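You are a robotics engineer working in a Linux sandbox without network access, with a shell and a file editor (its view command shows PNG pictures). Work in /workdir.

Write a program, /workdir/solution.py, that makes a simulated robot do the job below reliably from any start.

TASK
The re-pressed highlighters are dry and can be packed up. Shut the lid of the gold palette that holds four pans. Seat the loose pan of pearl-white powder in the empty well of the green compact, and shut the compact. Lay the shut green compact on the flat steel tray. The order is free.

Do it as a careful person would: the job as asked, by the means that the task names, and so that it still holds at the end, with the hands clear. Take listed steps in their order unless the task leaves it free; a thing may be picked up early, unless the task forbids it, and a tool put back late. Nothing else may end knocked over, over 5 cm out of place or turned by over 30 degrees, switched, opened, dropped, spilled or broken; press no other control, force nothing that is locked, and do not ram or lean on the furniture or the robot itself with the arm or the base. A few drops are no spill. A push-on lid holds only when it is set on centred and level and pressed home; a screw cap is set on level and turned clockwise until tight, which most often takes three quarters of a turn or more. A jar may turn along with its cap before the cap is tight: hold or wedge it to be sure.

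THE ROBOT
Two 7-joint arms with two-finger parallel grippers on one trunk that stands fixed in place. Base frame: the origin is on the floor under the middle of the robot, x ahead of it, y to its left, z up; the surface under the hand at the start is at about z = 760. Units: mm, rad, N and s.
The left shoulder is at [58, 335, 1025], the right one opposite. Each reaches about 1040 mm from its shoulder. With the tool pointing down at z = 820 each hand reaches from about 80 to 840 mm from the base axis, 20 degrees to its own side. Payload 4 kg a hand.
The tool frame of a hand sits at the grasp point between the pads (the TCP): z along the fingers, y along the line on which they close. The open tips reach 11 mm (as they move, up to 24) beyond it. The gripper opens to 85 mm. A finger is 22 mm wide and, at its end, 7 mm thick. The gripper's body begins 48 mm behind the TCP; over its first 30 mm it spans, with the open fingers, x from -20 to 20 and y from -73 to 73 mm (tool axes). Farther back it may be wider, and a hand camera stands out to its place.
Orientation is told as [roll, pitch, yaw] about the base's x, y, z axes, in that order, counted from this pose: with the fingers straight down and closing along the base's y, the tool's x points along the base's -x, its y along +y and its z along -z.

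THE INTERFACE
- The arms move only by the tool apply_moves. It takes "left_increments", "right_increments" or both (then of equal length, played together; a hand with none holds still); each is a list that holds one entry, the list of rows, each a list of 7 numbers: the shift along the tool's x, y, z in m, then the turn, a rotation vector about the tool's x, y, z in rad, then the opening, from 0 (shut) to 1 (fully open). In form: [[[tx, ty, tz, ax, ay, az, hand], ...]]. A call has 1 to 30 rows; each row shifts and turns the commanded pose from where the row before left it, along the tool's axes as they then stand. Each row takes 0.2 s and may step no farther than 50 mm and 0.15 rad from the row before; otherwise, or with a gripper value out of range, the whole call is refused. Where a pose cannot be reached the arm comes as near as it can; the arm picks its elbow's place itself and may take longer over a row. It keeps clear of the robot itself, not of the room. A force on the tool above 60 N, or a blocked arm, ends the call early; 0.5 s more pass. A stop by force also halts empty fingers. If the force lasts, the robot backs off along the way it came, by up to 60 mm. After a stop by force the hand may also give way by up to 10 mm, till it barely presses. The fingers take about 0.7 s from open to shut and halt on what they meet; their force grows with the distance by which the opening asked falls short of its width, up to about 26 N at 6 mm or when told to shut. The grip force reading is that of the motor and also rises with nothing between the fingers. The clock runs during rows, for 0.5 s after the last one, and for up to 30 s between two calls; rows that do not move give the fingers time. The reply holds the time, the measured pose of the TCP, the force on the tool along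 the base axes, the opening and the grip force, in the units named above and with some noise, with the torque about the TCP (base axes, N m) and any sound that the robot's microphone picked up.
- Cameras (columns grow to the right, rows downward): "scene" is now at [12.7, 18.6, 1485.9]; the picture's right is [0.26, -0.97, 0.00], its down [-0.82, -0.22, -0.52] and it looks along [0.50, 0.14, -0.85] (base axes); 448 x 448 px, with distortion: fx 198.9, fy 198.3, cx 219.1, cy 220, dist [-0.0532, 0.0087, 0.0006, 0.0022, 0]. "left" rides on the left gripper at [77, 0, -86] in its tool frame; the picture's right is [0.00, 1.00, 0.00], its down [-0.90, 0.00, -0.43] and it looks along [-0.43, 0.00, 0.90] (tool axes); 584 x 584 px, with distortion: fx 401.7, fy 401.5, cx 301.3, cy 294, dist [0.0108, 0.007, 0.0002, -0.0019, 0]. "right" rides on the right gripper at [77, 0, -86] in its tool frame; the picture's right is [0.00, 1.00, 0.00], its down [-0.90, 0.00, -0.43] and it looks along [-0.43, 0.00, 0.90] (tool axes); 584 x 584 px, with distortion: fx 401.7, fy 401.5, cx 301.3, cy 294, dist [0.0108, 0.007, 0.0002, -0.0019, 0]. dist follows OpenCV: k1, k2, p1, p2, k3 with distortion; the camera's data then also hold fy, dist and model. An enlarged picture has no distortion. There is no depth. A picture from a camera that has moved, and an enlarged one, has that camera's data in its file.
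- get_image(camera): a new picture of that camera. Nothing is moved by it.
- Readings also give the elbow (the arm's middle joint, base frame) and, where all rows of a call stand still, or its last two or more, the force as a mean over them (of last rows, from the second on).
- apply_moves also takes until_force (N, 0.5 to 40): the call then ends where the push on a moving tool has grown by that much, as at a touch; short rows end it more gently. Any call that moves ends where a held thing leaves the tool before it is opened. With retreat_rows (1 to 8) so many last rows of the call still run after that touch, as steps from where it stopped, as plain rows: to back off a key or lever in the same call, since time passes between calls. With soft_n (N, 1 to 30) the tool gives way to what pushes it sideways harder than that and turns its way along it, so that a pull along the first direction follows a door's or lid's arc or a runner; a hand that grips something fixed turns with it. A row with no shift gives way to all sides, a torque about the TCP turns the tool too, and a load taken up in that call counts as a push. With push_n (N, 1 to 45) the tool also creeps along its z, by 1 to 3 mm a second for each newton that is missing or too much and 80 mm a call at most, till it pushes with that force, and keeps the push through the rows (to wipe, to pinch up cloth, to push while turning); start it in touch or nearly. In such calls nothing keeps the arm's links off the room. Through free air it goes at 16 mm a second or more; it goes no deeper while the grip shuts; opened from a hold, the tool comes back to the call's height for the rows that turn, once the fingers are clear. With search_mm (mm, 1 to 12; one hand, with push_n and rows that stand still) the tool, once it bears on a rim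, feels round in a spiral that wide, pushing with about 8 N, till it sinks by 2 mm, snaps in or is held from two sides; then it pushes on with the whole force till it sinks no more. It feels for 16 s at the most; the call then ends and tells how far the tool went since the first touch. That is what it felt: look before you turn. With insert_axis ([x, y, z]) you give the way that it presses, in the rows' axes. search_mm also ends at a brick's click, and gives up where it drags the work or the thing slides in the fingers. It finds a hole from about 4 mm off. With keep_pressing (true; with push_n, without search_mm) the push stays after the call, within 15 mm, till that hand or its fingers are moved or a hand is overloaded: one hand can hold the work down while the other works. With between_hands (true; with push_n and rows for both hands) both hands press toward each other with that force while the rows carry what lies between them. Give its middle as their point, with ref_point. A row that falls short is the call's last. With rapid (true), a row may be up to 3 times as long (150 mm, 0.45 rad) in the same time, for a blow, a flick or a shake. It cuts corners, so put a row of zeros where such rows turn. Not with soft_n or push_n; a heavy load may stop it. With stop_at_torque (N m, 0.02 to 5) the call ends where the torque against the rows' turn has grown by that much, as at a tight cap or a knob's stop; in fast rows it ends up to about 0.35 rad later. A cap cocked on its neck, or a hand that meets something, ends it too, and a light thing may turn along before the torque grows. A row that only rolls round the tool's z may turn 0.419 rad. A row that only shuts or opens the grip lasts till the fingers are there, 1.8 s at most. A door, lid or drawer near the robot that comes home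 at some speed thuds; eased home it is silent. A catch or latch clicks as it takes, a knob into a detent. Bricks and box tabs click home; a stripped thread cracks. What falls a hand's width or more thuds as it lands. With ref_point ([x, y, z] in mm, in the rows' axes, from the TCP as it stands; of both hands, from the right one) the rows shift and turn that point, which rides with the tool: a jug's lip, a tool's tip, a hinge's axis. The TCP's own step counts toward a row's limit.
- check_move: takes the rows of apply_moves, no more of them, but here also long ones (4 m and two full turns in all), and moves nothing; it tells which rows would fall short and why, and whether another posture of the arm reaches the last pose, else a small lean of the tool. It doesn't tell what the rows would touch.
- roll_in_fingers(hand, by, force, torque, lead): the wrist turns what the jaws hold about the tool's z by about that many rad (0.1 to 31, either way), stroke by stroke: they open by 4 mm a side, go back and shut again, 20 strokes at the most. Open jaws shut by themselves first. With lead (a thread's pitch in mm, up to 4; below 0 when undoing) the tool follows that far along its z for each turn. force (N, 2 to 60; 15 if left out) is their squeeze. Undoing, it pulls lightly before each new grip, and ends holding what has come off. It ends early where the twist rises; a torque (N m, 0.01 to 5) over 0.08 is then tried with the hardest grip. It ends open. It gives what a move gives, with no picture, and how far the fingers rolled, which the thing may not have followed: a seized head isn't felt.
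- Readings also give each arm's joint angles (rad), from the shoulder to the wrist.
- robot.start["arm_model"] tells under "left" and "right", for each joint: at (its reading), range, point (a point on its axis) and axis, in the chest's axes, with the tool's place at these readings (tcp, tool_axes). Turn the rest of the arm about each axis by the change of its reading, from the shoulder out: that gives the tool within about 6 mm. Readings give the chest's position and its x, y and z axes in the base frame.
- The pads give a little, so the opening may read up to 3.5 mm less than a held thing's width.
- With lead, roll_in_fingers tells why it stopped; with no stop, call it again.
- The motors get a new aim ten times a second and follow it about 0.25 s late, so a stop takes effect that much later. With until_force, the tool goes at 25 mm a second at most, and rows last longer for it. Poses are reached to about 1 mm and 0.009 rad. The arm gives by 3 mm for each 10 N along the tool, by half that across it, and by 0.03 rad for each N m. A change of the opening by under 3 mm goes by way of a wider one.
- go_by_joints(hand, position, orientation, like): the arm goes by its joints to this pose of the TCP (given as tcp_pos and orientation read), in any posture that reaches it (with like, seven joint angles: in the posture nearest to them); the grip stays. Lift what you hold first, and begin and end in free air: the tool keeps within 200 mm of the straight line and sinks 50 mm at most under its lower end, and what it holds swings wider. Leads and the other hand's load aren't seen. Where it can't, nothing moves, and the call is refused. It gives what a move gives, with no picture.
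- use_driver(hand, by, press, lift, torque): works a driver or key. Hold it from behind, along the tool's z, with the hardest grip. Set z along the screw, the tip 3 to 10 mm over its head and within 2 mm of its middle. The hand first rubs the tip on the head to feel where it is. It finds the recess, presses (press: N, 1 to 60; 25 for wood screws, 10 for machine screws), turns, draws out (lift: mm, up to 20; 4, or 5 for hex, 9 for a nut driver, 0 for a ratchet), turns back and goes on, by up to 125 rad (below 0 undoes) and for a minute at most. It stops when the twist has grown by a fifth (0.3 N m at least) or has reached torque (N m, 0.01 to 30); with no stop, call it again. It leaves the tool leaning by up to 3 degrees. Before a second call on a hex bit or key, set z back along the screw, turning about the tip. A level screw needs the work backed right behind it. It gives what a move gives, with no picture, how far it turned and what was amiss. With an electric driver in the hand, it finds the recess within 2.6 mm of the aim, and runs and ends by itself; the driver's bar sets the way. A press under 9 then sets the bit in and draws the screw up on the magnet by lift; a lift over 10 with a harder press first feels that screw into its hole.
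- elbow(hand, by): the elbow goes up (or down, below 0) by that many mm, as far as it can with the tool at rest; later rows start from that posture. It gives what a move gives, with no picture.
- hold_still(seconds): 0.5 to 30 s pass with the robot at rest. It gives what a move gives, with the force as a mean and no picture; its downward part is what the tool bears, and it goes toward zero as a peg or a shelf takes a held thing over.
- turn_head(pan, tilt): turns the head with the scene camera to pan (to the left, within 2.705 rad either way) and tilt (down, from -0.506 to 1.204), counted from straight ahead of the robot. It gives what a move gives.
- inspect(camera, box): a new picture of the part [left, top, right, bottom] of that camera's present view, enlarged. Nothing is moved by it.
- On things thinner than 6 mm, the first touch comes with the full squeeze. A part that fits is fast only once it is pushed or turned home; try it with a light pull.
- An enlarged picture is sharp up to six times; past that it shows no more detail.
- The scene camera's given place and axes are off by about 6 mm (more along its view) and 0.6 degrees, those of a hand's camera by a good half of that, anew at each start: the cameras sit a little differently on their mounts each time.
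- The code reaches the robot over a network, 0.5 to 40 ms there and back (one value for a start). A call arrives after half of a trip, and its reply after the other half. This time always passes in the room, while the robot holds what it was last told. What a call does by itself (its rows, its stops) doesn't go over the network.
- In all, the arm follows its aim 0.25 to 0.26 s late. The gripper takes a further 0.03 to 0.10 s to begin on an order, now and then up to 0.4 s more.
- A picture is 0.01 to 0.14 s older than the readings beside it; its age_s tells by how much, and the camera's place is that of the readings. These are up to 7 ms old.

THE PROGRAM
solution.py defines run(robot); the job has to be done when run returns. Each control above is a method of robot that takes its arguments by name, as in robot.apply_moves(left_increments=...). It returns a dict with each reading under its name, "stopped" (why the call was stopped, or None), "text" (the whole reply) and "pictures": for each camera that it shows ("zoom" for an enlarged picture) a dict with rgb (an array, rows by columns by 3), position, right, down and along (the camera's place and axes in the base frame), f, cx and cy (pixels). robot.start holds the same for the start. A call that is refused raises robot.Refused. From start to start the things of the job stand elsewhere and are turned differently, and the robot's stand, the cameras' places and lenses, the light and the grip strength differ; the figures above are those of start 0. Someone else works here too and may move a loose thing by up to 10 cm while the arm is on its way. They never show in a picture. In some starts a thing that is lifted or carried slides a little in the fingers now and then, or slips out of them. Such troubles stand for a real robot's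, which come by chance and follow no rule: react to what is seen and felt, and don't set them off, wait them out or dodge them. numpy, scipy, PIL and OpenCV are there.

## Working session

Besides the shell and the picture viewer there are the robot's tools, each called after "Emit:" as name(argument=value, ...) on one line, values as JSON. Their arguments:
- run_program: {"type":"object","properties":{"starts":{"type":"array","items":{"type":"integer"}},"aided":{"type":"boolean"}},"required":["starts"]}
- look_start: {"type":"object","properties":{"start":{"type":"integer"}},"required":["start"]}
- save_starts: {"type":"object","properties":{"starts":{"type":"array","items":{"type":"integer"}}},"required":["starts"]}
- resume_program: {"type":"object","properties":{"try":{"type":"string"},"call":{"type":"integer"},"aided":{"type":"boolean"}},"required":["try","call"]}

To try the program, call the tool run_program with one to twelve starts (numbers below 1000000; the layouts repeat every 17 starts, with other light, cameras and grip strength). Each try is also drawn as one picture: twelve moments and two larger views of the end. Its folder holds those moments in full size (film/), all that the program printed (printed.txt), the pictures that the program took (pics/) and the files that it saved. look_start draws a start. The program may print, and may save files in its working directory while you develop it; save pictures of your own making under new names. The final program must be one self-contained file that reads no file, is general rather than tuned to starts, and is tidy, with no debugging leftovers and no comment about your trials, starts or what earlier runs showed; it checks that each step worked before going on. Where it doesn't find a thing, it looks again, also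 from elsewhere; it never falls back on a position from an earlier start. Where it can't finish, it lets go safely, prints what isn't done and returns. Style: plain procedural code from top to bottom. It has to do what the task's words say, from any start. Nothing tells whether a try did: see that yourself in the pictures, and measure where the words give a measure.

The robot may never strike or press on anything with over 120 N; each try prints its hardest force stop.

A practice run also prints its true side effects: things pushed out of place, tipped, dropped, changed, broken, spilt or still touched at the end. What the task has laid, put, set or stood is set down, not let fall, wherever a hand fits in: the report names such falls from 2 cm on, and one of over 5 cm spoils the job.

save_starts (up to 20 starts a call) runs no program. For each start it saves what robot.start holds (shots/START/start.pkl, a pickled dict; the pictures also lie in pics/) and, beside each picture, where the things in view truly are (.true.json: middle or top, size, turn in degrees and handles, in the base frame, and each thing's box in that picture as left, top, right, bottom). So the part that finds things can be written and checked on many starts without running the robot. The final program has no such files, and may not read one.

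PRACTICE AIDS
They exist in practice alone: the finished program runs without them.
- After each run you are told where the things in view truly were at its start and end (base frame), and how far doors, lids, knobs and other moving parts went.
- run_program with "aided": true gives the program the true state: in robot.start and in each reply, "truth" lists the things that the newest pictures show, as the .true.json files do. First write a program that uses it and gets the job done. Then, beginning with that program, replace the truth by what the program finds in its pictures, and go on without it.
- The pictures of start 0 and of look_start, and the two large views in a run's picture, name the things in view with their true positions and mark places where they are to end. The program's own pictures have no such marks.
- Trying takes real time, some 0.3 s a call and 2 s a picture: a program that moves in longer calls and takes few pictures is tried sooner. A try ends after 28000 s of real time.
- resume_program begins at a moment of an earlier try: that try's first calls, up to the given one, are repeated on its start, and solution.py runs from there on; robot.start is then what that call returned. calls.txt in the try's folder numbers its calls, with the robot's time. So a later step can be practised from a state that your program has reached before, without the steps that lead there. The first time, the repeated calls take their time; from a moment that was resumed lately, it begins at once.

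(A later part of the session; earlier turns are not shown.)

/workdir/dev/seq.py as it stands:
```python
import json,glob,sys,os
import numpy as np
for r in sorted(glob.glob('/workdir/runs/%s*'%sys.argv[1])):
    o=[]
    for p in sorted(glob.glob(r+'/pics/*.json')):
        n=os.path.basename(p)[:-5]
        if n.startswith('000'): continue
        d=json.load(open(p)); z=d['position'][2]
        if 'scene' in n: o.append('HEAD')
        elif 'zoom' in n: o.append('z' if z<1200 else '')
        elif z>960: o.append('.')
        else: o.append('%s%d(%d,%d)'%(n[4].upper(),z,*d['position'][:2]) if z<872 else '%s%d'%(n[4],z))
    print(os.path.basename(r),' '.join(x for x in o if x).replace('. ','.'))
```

View /workdir/dev/l89.png

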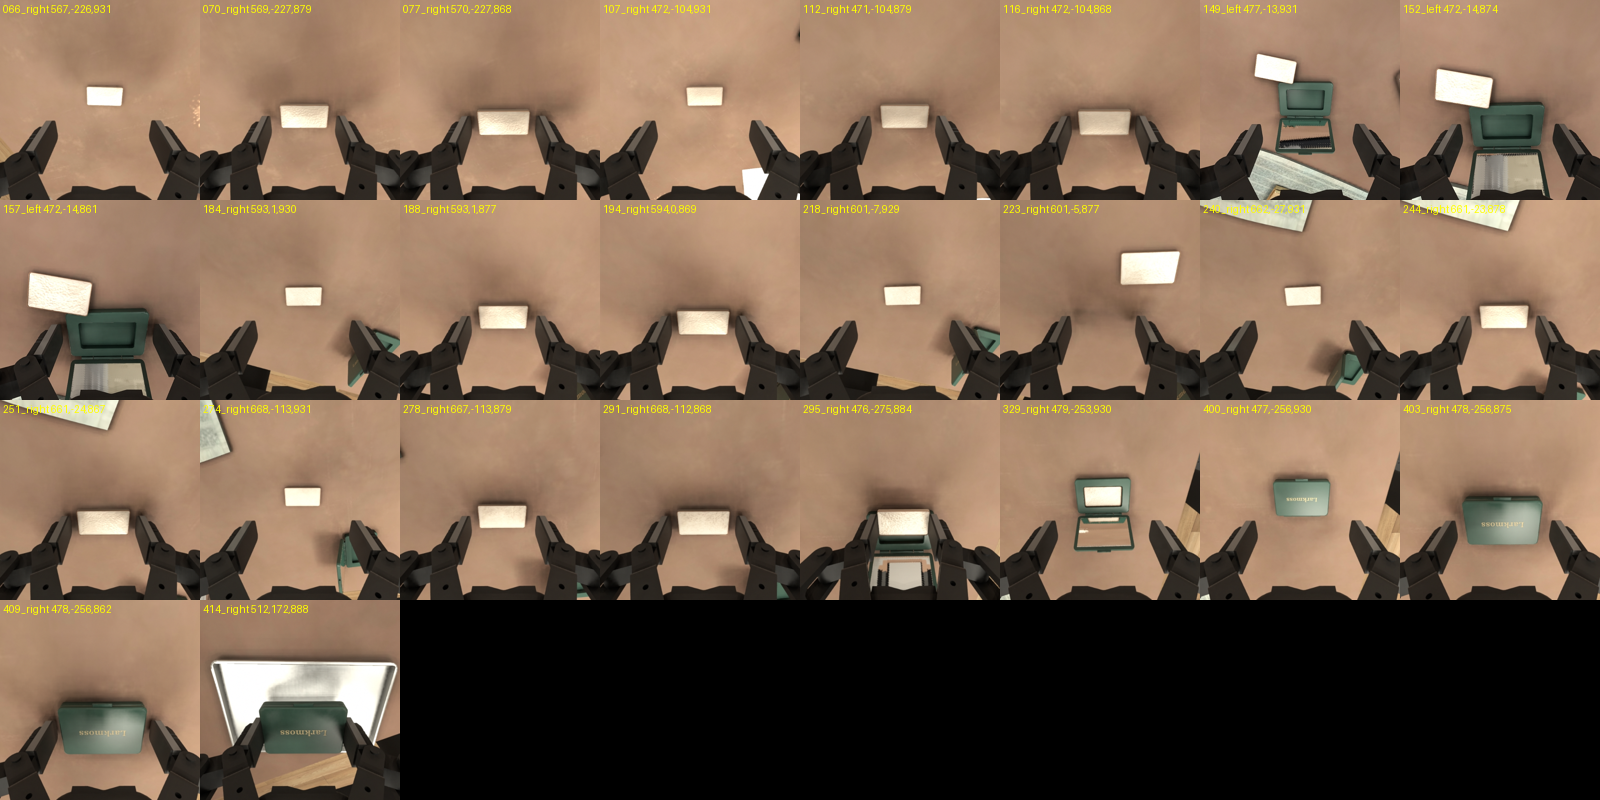

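View /workdir/dev/l95.png

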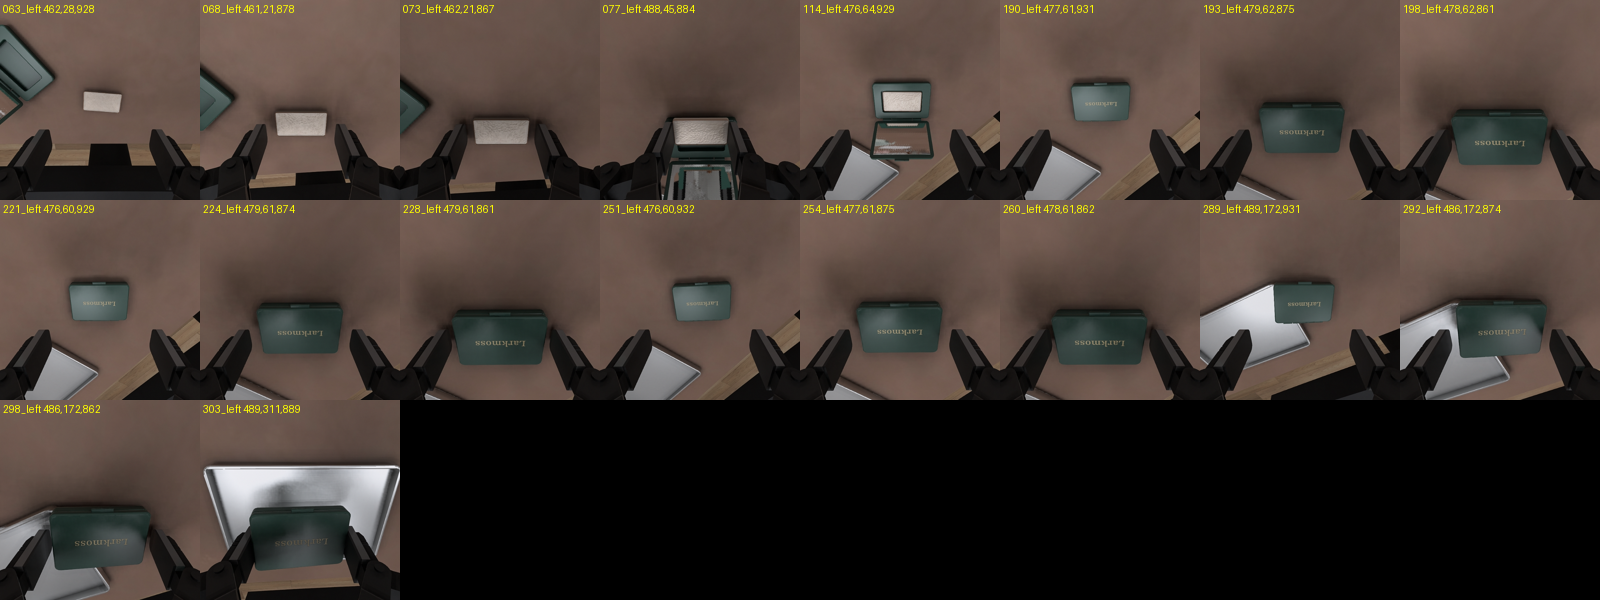

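View /workdir/dev/l108.png

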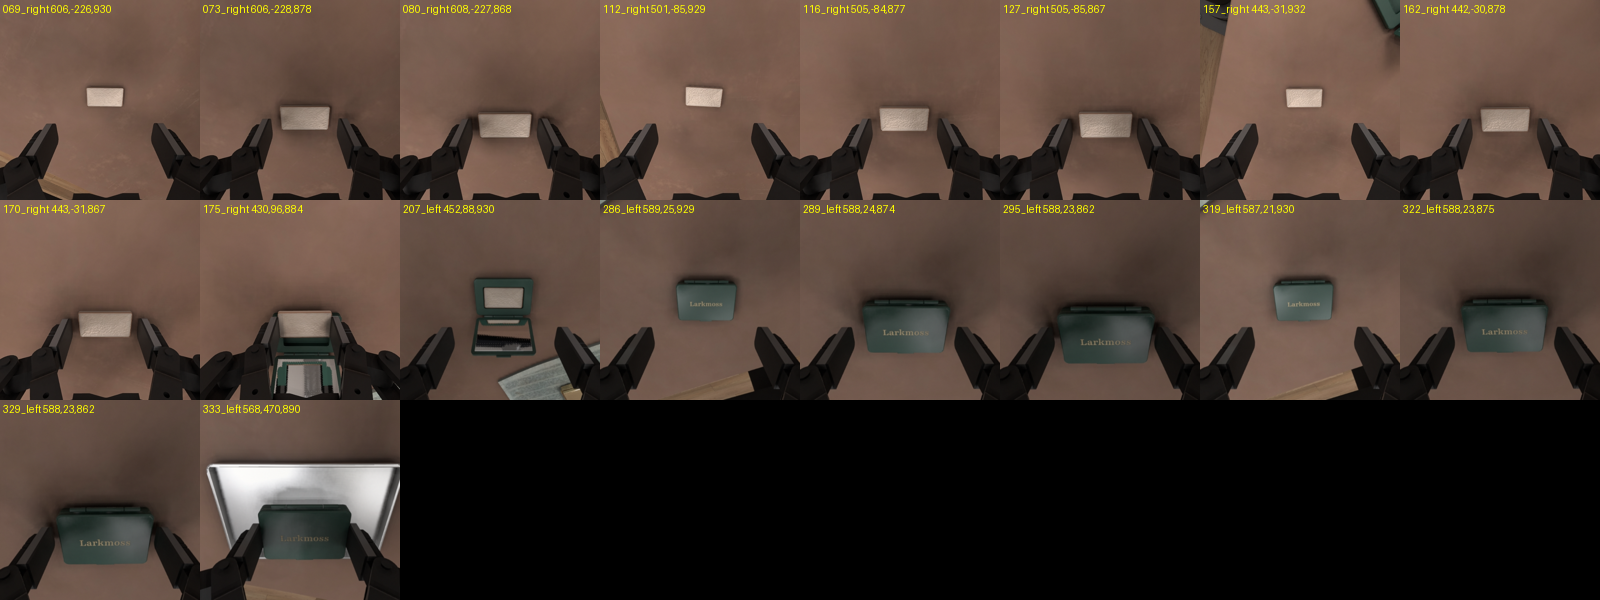

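View /workdir/dev/l90.png

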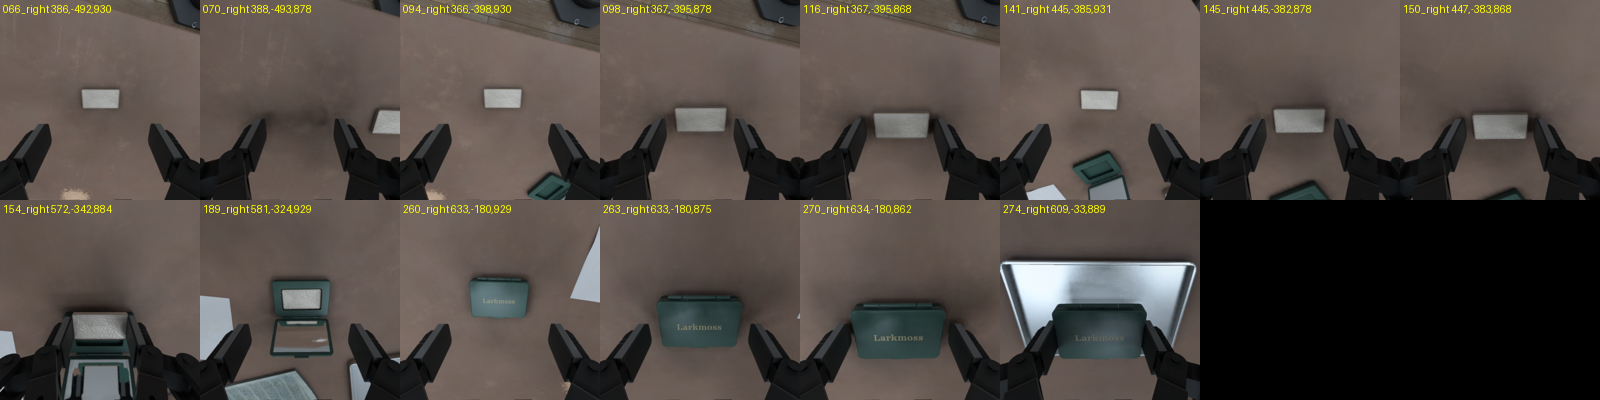

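```bash
cd /workdir/runs; python3 - <<'E'
import re
for s in (95,108):
    L=[l.split() for l in open(f'025_start{s}/calls.txt') if re.match(r'\d',l)]
    out=[];prev=0
    for l in L:
        t=float(l[1]); out.append(f"{l[0]}:{l[3][:5]}{t-prev:.1f}"); prev=t
    print(s,' '.join(out[-110:])); print()
E
sed -n 430,560p ../solution.py
```

```text
95 175:get_i0.0 176:go_by2.0 177:apply0.9 178:get_i0.0 179:go_by2.5 180:apply0.9 181:get_i0.0 182:go_by9.4 183:apply0.9 184:get_i0.0 185:go_by11.3 186:apply1.3 187:get_i0.0 188:apply2.0 189:apply1.3 190:get_i0.0 191:apply4.6 192:apply1.0 193:hold_1.5 194:get_i0.0 195:apply1.3 196:apply2.4 197:hold_1.5 198:apply1.1 199:apply1.3 200:apply1.5 201:go_by1.8 202:apply0.9 203:get_i0.1 204:go_by2.0 205:apply0.9 206:get_i0.0 207:go_by2.3 208:apply0.9 209:get_i0.0 210:go_by9.3 211:apply1.0 212:get_i0.0 213:go_by11.5 214:apply1.3 215:get_i0.0 216:apply2.0 217:apply1.3 218:get_i0.0 219:apply4.8 220:apply0.9 221:hold_1.5 222:apply0.9 223:hold_1.5 224:get_i0.0 225:apply1.4 226:apply1.9 227:apply2.4 228:hold_1.5 229:apply1.1 230:apply1.3 231:apply1.5 232:go_by1.4 233:apply0.9 234:get_i0.0 235:go_by1.1 236:apply1.0 237:get_i0.0 238:go_by5.4 239:apply0.9 240:get_i0.0 241:go_by6.0 242:apply0.9 243:get_i0.0 244:go_by3.6 245:go_by5.6 246:apply0.9 247:get_i0.0 248:go_by7.9 249:go_by3.5 250:apply1.3 251:get_i0.0 252:apply1.9 253:apply1.4 254:get_i0.0 255:apply4.2 256:apply0.9 257:hold_1.5 258:apply1.0 259:hold_1.5 260:get_i0.0 261:apply1.3 262:apply1.9 263:apply1.9 264:get_i0.0 265:hold_1.9 266:apply6.0 267:apply1.1 268:apply1.3 269:apply1.7 270:go_by1.1 271:apply0.9 272:get_i0.0 273:go_by1.0 274:apply0.9 275:get_i0.0 276:go_by3.6 277:go_by6.1 278:apply0.9 279:get_i0.0 280:go_by6.9 281:go_by2.8 282:apply0.9 283:get_i0.0 284:go_by5.1

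108 199:apply1.3 200:go_by5.9 201:go_by4.0 202:apply0.9 203:get_i0.1 204:go_by4.8 205:go_by6.2 206:apply0.9 207:get_i0.0 208:go_by6.2 209:go_by4.1 210:apply0.9 211:get_i0.0 212:go_by6.6 213:go_by6.5 214:apply1.1 215:apply1.6 216:apply2.5 217:apply4.9 218:apply2.3 219:apply1.1 220:apply1.5 221:go_by6.4 222:go_by4.0 223:apply1.0 224:get_i0.0 225:go_by1.7 226:apply1.0 227:get_i0.0 228:go_by8.8 229:apply0.9 230:get_i0.0 231:go_by10.4 232:apply0.9 233:get_i0.0 234:go_by3.1 235:apply0.9 236:get_i0.0 237:go_by1.8 238:apply0.9 239:get_i0.0 240:go_by8.8 241:apply1.0 242:get_i0.0 243:go_by10.4 244:apply1.3 245:get_i0.0 246:apply2.0 247:apply1.3 248:get_i0.0 249:apply5.0 250:apply0.9 251:hold_1.5 252:apply0.9 253:hold_1.5 254:get_i0.0 255:apply1.3 256:apply2.8 257:hold_1.5 258:apply1.1 259:apply1.3 260:apply1.5 261:go_by2.9 262:apply0.9 263:get_i0.0 264:go_by2.9 265:apply0.9 266:get_i0.0 267:go_by1.6 268:apply0.9 269:get_i0.1 270:go_by4.0 271:go_by6.3 272:apply1.4 273:get_i0.0 274:go_by8.0 275:go_by4.1 276:apply1.3 277:get_i0.0 278:apply2.0 279:apply1.3 280:get_i0.0 281:apply4.8 282:apply0.9 283:hold_1.5 284:apply0.9 285:hold_1.5 286:get_i0.0 287:apply2.1 288:apply1.9 289:apply4.7 290:get_i0.0 291:hold_1.9 292:apply5.5 293:apply1.3 294:apply1.3 295:apply1.8 296:go_by1.1 297:apply0.9 298:get_i0.0 299:go_by1.1 300:apply0.9 301:get_i0.0 302:go_by9.2 303:apply0.9 304:get_i0.0 305:go_by8.6 306:apply0.9 307:get_i0.0 308:go_by3.9

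        step = np.linalg.solve(1e3 * jacobian.T @ jacobian + np.diag(0.05 + upright + (over != 0)),
                               1e3 * jacobian.T @ miss - over - upright * joints)
        joints = joints + step * min(1, 0.4 / max(abs(step).max(), 1e-9))
        if abs(step).max() < 4e-3:
            break
    room = min((high - joints).min(), (joints - low).min(), max(joints[5], 0.1))
    return joints, room if np.linalg.norm(miss) < 0.01 else -1.0


def best_posture(hand, poses):
    """The posture in which to begin a row of poses, as (least room of any joint on the way, joint angles)."""
    if max(stretch(hand, position, axes) for position, axes in poses) > -10:
        return -1.0, None
    seed = np.array([0, 0.7, 0, 1.5, 0, 0.9, 0])
    tcp, _, _, pivots = forward(hand, seed)
    seed[0] = (bearing(hand, poses[0][0]) - bearing(hand, tcp)) * pivots[0, 2]
    _, tool, _, pivots = forward(hand, seed)
    quaternion = Rotation.from_matrix(poses[0][1] @ tool.T).as_quat()
    roll = wrap(2 * np.arctan2(quaternion[:3] @ pivots[6], quaternion[3]))
    best = (-1.0, None)
    for seed[6] in [roll] + [roll - np.sign(roll) * 2 * np.pi] * int(abs(roll) > 2.4):
        first, room = solve(hand, *poses[0], seed)
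        joints = first
        for position, axes in poses[1:]:
            if room > 0:
                joints, left = solve(hand, position, axes, joints)
                room = min(room, left)
        best = max(best, (room, first), key=lambda posture: posture[0])
    return best


def choose(options):
    """Of (hand, poses), best liked first, the first that the arm does with ease: (hand, poses, joints) or None."""
    least, plan = 0.05, None
    for hand, poses in options:
        room, joints = best_posture(hand, poses)
        if room > least:
            least, plan = room, (hand, poses, joints)
        if room > 0.35:
            break
    return plan


# ---------------------------------------------------------------- moving

def note(reply):
    NOW.update(reply)
    return reply.get("stopped")


def pose(hand):
    tilt = Rotation.from_euler("xyz", NOW[hand + "_orientation"]).as_matrix()
    return np.array(NOW[hand + "_tcp_pos"], float), tilt @ downward(0)


def gap(hand):
    return NOW[hand + "_finger_gap"]


def tips_level(hand):
    """The height of the fingertips' lowest edge."""
    position, axes = pose(hand)
    return position[2] + tip_reach(gap(hand)) * axes[2, 2] - 11 * abs(axes[2, 0]) * (axes[2, 2] > -0.99)


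def move(robot, hand, poses, step=30, **options):
    """Takes the tool through the poses in straight lines; tells whether it got to the last one unhindered."""
    position, axes = AIM[hand]
    opening, rows = min(GRIP[hand] / OPEN, 1.0), []
    for goal, turned in poses:
        twist = rotation_vector(axes.T @ turned)
        count = int(max(1, np.ceil(np.linalg.norm(goal - position) / step), np.ceil(np.linalg.norm(twist) / 0.1)))
        for _ in range(count):
            rows.append([*(axes.T @ (goal - position) / count / 1000), *(twist / count), opening])
            axes = axes @ turn(twist / count)
        position, axes = goal, turned
    rows.append([0, 0, 0, 0, 0, 0, opening])
    for first in range(0, len(rows), 30):
        part = np.array(rows[first:first + 30], float).tolist()
        stopped = note(robot.apply_moves(**{hand + "_increments": [part]}, **options))
        if stopped:
            break
    here, turned = pose(hand)
    miss = np.linalg.norm(np.r_[position - here, 100 * rotation_vector(axes @ turned.T)])
    AIM[hand] = (here, turned) if stopped or np.linalg.norm(position - here) > 4 else (position, axes)
    return not stopped and miss < 12


def shift(robot, hand, by, step=30, **options):
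    return move(robot, hand, [(AIM[hand][0] + by, AIM[hand][1])], step, **options)


def grip(robot, hand, opening):
    GRIP[hand] = opening
    shift(robot, hand, np.zeros(3))


def settle(robot, hand, position, axes, loose=1.0):
    """Edges the tool up to a pose until it rests there, asking a little less each time.

    loose tells how many times wider than the height the rest of the pose may be off.
    """
    for slack in np.linspace(0.25, 0.7, 10):
        note(robot.hold_still(seconds=1.0))
        here, turned = pose(hand)
        if (abs(here - position) < slack * np.array([loose, loose, 1])).all() and \
                np.linalg.norm(rotation_vector(axes @ turned.T)) < 0.008 * loose:
            break
        move(robot, hand, [(AIM[hand][0] + 0.6 * (position - here), axes @ turned.T @ AIM[hand][1])])


def touch_down(robot, hand, lowest, force=2, step=1.0):
    """Lowers the hand till it touches or its fingertips are at the lowest level; gives their level."""
    shift(robot, hand, UP * min(0, lowest - tips_level(hand)), step, until_force=force)
    return tips_level(hand)


def overhead(hand, position, axes, level=CLEAR):
    """The point over a position that is at least at this level, drawn in as far as the arm is too short for it."""
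    point = np.r_[position[:2], max(position[2], level)]
    return point - max(0, stretch(hand, point, axes) + 15) * heading(bearing(hand, point))


def rise(robot, hand):
    position, axes = AIM[hand]
    if position[2] < CLEAR - 5:
        first = position + UP * min(30, CLEAR - position[2])
        move(robot, hand, [(first, axes), (overhead(hand, position, axes), axes)])


def swing_over(robot, hand, position, axes, joints):
```

```bash
cd /workdir/runs; python3 - <<'E'
import re,glob
# a hold_still that follows a move with something in the hand and is followed by exactly three moves and a swing = let go without lowering
for s in (89,90,95,108):
    L=[l.split() for l in open(f'025_start{s}/calls.txt') if re.match(r'\d',l)]
    names=[l[3] for l in L]; t=[float(l[1]) for l in L]
    for i,n in enumerate(names):
        if n=='hold_still':
            k=i+1
            while k<len(names) and names[k]=='apply_moves': k+=1
            if k<len(names) and names[k]=='go_by_joints':
                print(s,L[i][0],'before',[(names[j][:5],round(t[j]-t[j-1],1)) for j in range(i-4,i)],'after',[round(t[j]-t[j-1],1) for j in range(i+1,k)])
E
cd ../dev; for r in 01[5-9] 02[0-4]; do python3 seq.py "$r" | sed 's/([^)]*)//g; s/\.\.*/./g' | awk '{n=gsub(/[RL]8[0-9][0-9]/,"&"); if(n>2) print n, $0}'; done
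```

```text
89 64 before [('get_i', 0.0), ('apply', 1.6), ('apply', 1.5), ('apply', 4.8)] after [1.1, 1.3, 1.6]
89 96 before [('get_i', 0.0), ('apply', 1.7), ('apply', 1.5), ('apply', 4.3)] after [1.2, 1.3, 1.5]
89 132 before [('get_i', 0.0), ('apply', 1.7), ('apply', 1.9), ('apply', 3.1)] after [6.0, 1.1, 1.4, 1.7]
89 166 before [('get_i', 0.0), ('apply', 1.7), ('apply', 1.5), ('apply', 1.9)] after [1.1, 1.3, 1.5]
89 218 before [('get_i', 0.0), ('apply', 1.9), ('apply', 1.5), ('apply', 3.0)] after [1.1, 1.3, 1.5]
89 269 before [('hold_', 1.5), ('apply', 0.9), ('hold_', 1.5), ('apply', 1.0)] after [1.8, 1.1, 1.3, 1.5]
89 368 before [('apply', 1.6), ('apply', 1.9), ('apply', 4.7), ('get_i', 0.0)] after [5.8, 1.3, 1.3, 1.8]
90 97 before [('get_i', 0.0), ('apply', 1.8), ('apply', 1.6), ('apply', 3.1)] after [1.1, 1.3, 1.6]
90 140 before [('hold_', 1.5), ('apply', 1.1), ('hold_', 1.5), ('apply', 1.0)] after [2.3, 1.2, 1.3, 1.5]
90 237 before [('apply', 1.8), ('apply', 2.0), ('apply', 5.7), ('get_i', 0.0)] after [6.2, 1.2, 1.3, 1.7]
95 74 before [('hold_', 1.5), ('apply', 0.9), ('hold_', 1.5), ('apply', 0.9)] after [1.9, 1.1, 1.3, 1.5]
95 169 before [('hold_', 1.5), ('get_i', 0.0), ('apply', 1.2), ('apply', 2.0)] after [1.2, 1.3, 1.5]
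95 197 before [('hold_', 1.5), ('get_i', 0.0), ('apply', 1.3), ('apply', 2.4)] after [1.1, 1.3, 1.5]
95 228 before [('get_i', 0.0), ('apply', 1.4), ('apply', 1.9), ('apply', 2.4)] after [1.1, 1.3, 1.5]
95 265 before [('apply', 1.3), ('apply', 1.9), ('apply', 1.9), ('get_i', 0.0)] after [6.0, 1.1, 1.3, 1.7]
108 66 before [('get_i', 0.0), ('apply', 1.7), ('apply', 1.5), ('apply', 4.2)] after [1.1, 1.3, 1.6]
108 106 before [('get_i', 0.0), ('apply', 1.2), ('apply', 1.5), ('apply', 3.1)] after [1.1, 1.3, 1.6]
108 151 before [('hold_', 1.5), ('apply', 0.9), ('hold_', 1.5), ('apply', 0.9)] after [1.9, 1.1, 1.3, 1.5]
108 257 before [('hold_', 1.5), ('get_i', 0.0), ('apply', 1.3), ('apply', 2.8)] after [1.1, 1.3, 1.5]
108 291 before [('apply', 2.1), ('apply', 1.9), ('apply', 4.7), ('get_i', 0.0)] after [5.5, 1.3, 1.3, 1.8]
3 015_start31 HEAD .r928 z r877 .r931 z r879 R868 r885 z .r932 z .r931 r875 R861 .r930 r875 R862 r889 .
3 015_start33 HEAD .r930 z r878 R868 r884 z .r931 z .HEAD r930 r874 R862 .l930 l874 L862 l889 .
3 015_start34 HEAD .HEAD r931 r875 R862 .r929 z r877 R868 r885 z .r931 z .l931 l874 L862 l887 .
4 015_start37 HEAD .r931 z r879 R868 .r930 z r879 R868 r884 z .r929 z .HEAD r931 r874 R862 .l930 l875 L861 l888 .
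4 015_start43 HEAD .r932 z r878 R868 .r931 z r879 R869 r883 z .r930 z .HEAD r930 r875 R862 .r932 z .l931 l874 L862 l888 .
3 016_start58 HEAD .r932 z r879 R869 r883 z r883 z .r929 z .r932 r876 R862 .r930 r875 R862 r890 .
3 016_start63 HEAD .r930 z r880 R868 r885 z .l931 z .l930 l874 L862 .l932 l876 L861 l889 .
3 016_start64 HEAD .r931 z r879 R868 r884 z .r929 z .HEAD r931 r875 R861 .l930 l875 L861 l890 .
4 018_start68 HEAD .HEAD r931 r875 R862 .r930 z r878 R868 r883 z .r930 z r886 r876 r884 z .r932 z .l930 l874 L861 .l930 l875 L861 l888 .
3 018_start71 HEAD .r930 z r879 R867 r884 z .r930 z .HEAD r932 r875 R862 .l929 l873 L861 l889 .
3 018_start77 HEAD .r931 z r878 R867 r884 z .r928 z .HEAD r932 r874 R862 .HEAD .r933 z .l930 l874 L861 l888 .
3 018_start81 HEAD .r930 z r879 R868 r885 z r884 z .r930 z .HEAD r931 r875 R862 .l929 l873 L861 l888 .
3 018_start84 HEAD .r930 z r878 .r930 z r879 R867 r885 z .r929 z .HEAD r929 r874 R862 .l929 l874 L861 l889 .
3 019_start74 HEAD .r930 z r878 .z .l874 .z .l875 .z .l874 .l931 z l877 L867 .l930 z l886 l874 l884 z .l930 z .l931 l874 L861 .l929 l874 L862 l890 .r910 .
4 019_start79 HEAD .r931 z r878 R868 .r929 z r877 R868 .r930 z r878 R868 r885 z .l930 z .l930 l874 L862 l891 .
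3 024_start85 HEAD .HEAD r931 r875 R862 .r931 z r878 R868 r884 z .r931 z .l930 l875 L861 l889 .
4 024_start94 HEAD .r931 z r877 R867 .r931 z r878 R868 .r929 z r885 r876 r884 z r884 z r883 z r884 z .r930 z .HEAD r928 r875 R863 .HEAD .r931 z .l930 l874 L861 l890 .
3 024_start98 HEAD .r929 z r879 R868 r884 z .r931 z .HEAD r929 r875 R862 .l931 l875 L861 l888 .
```

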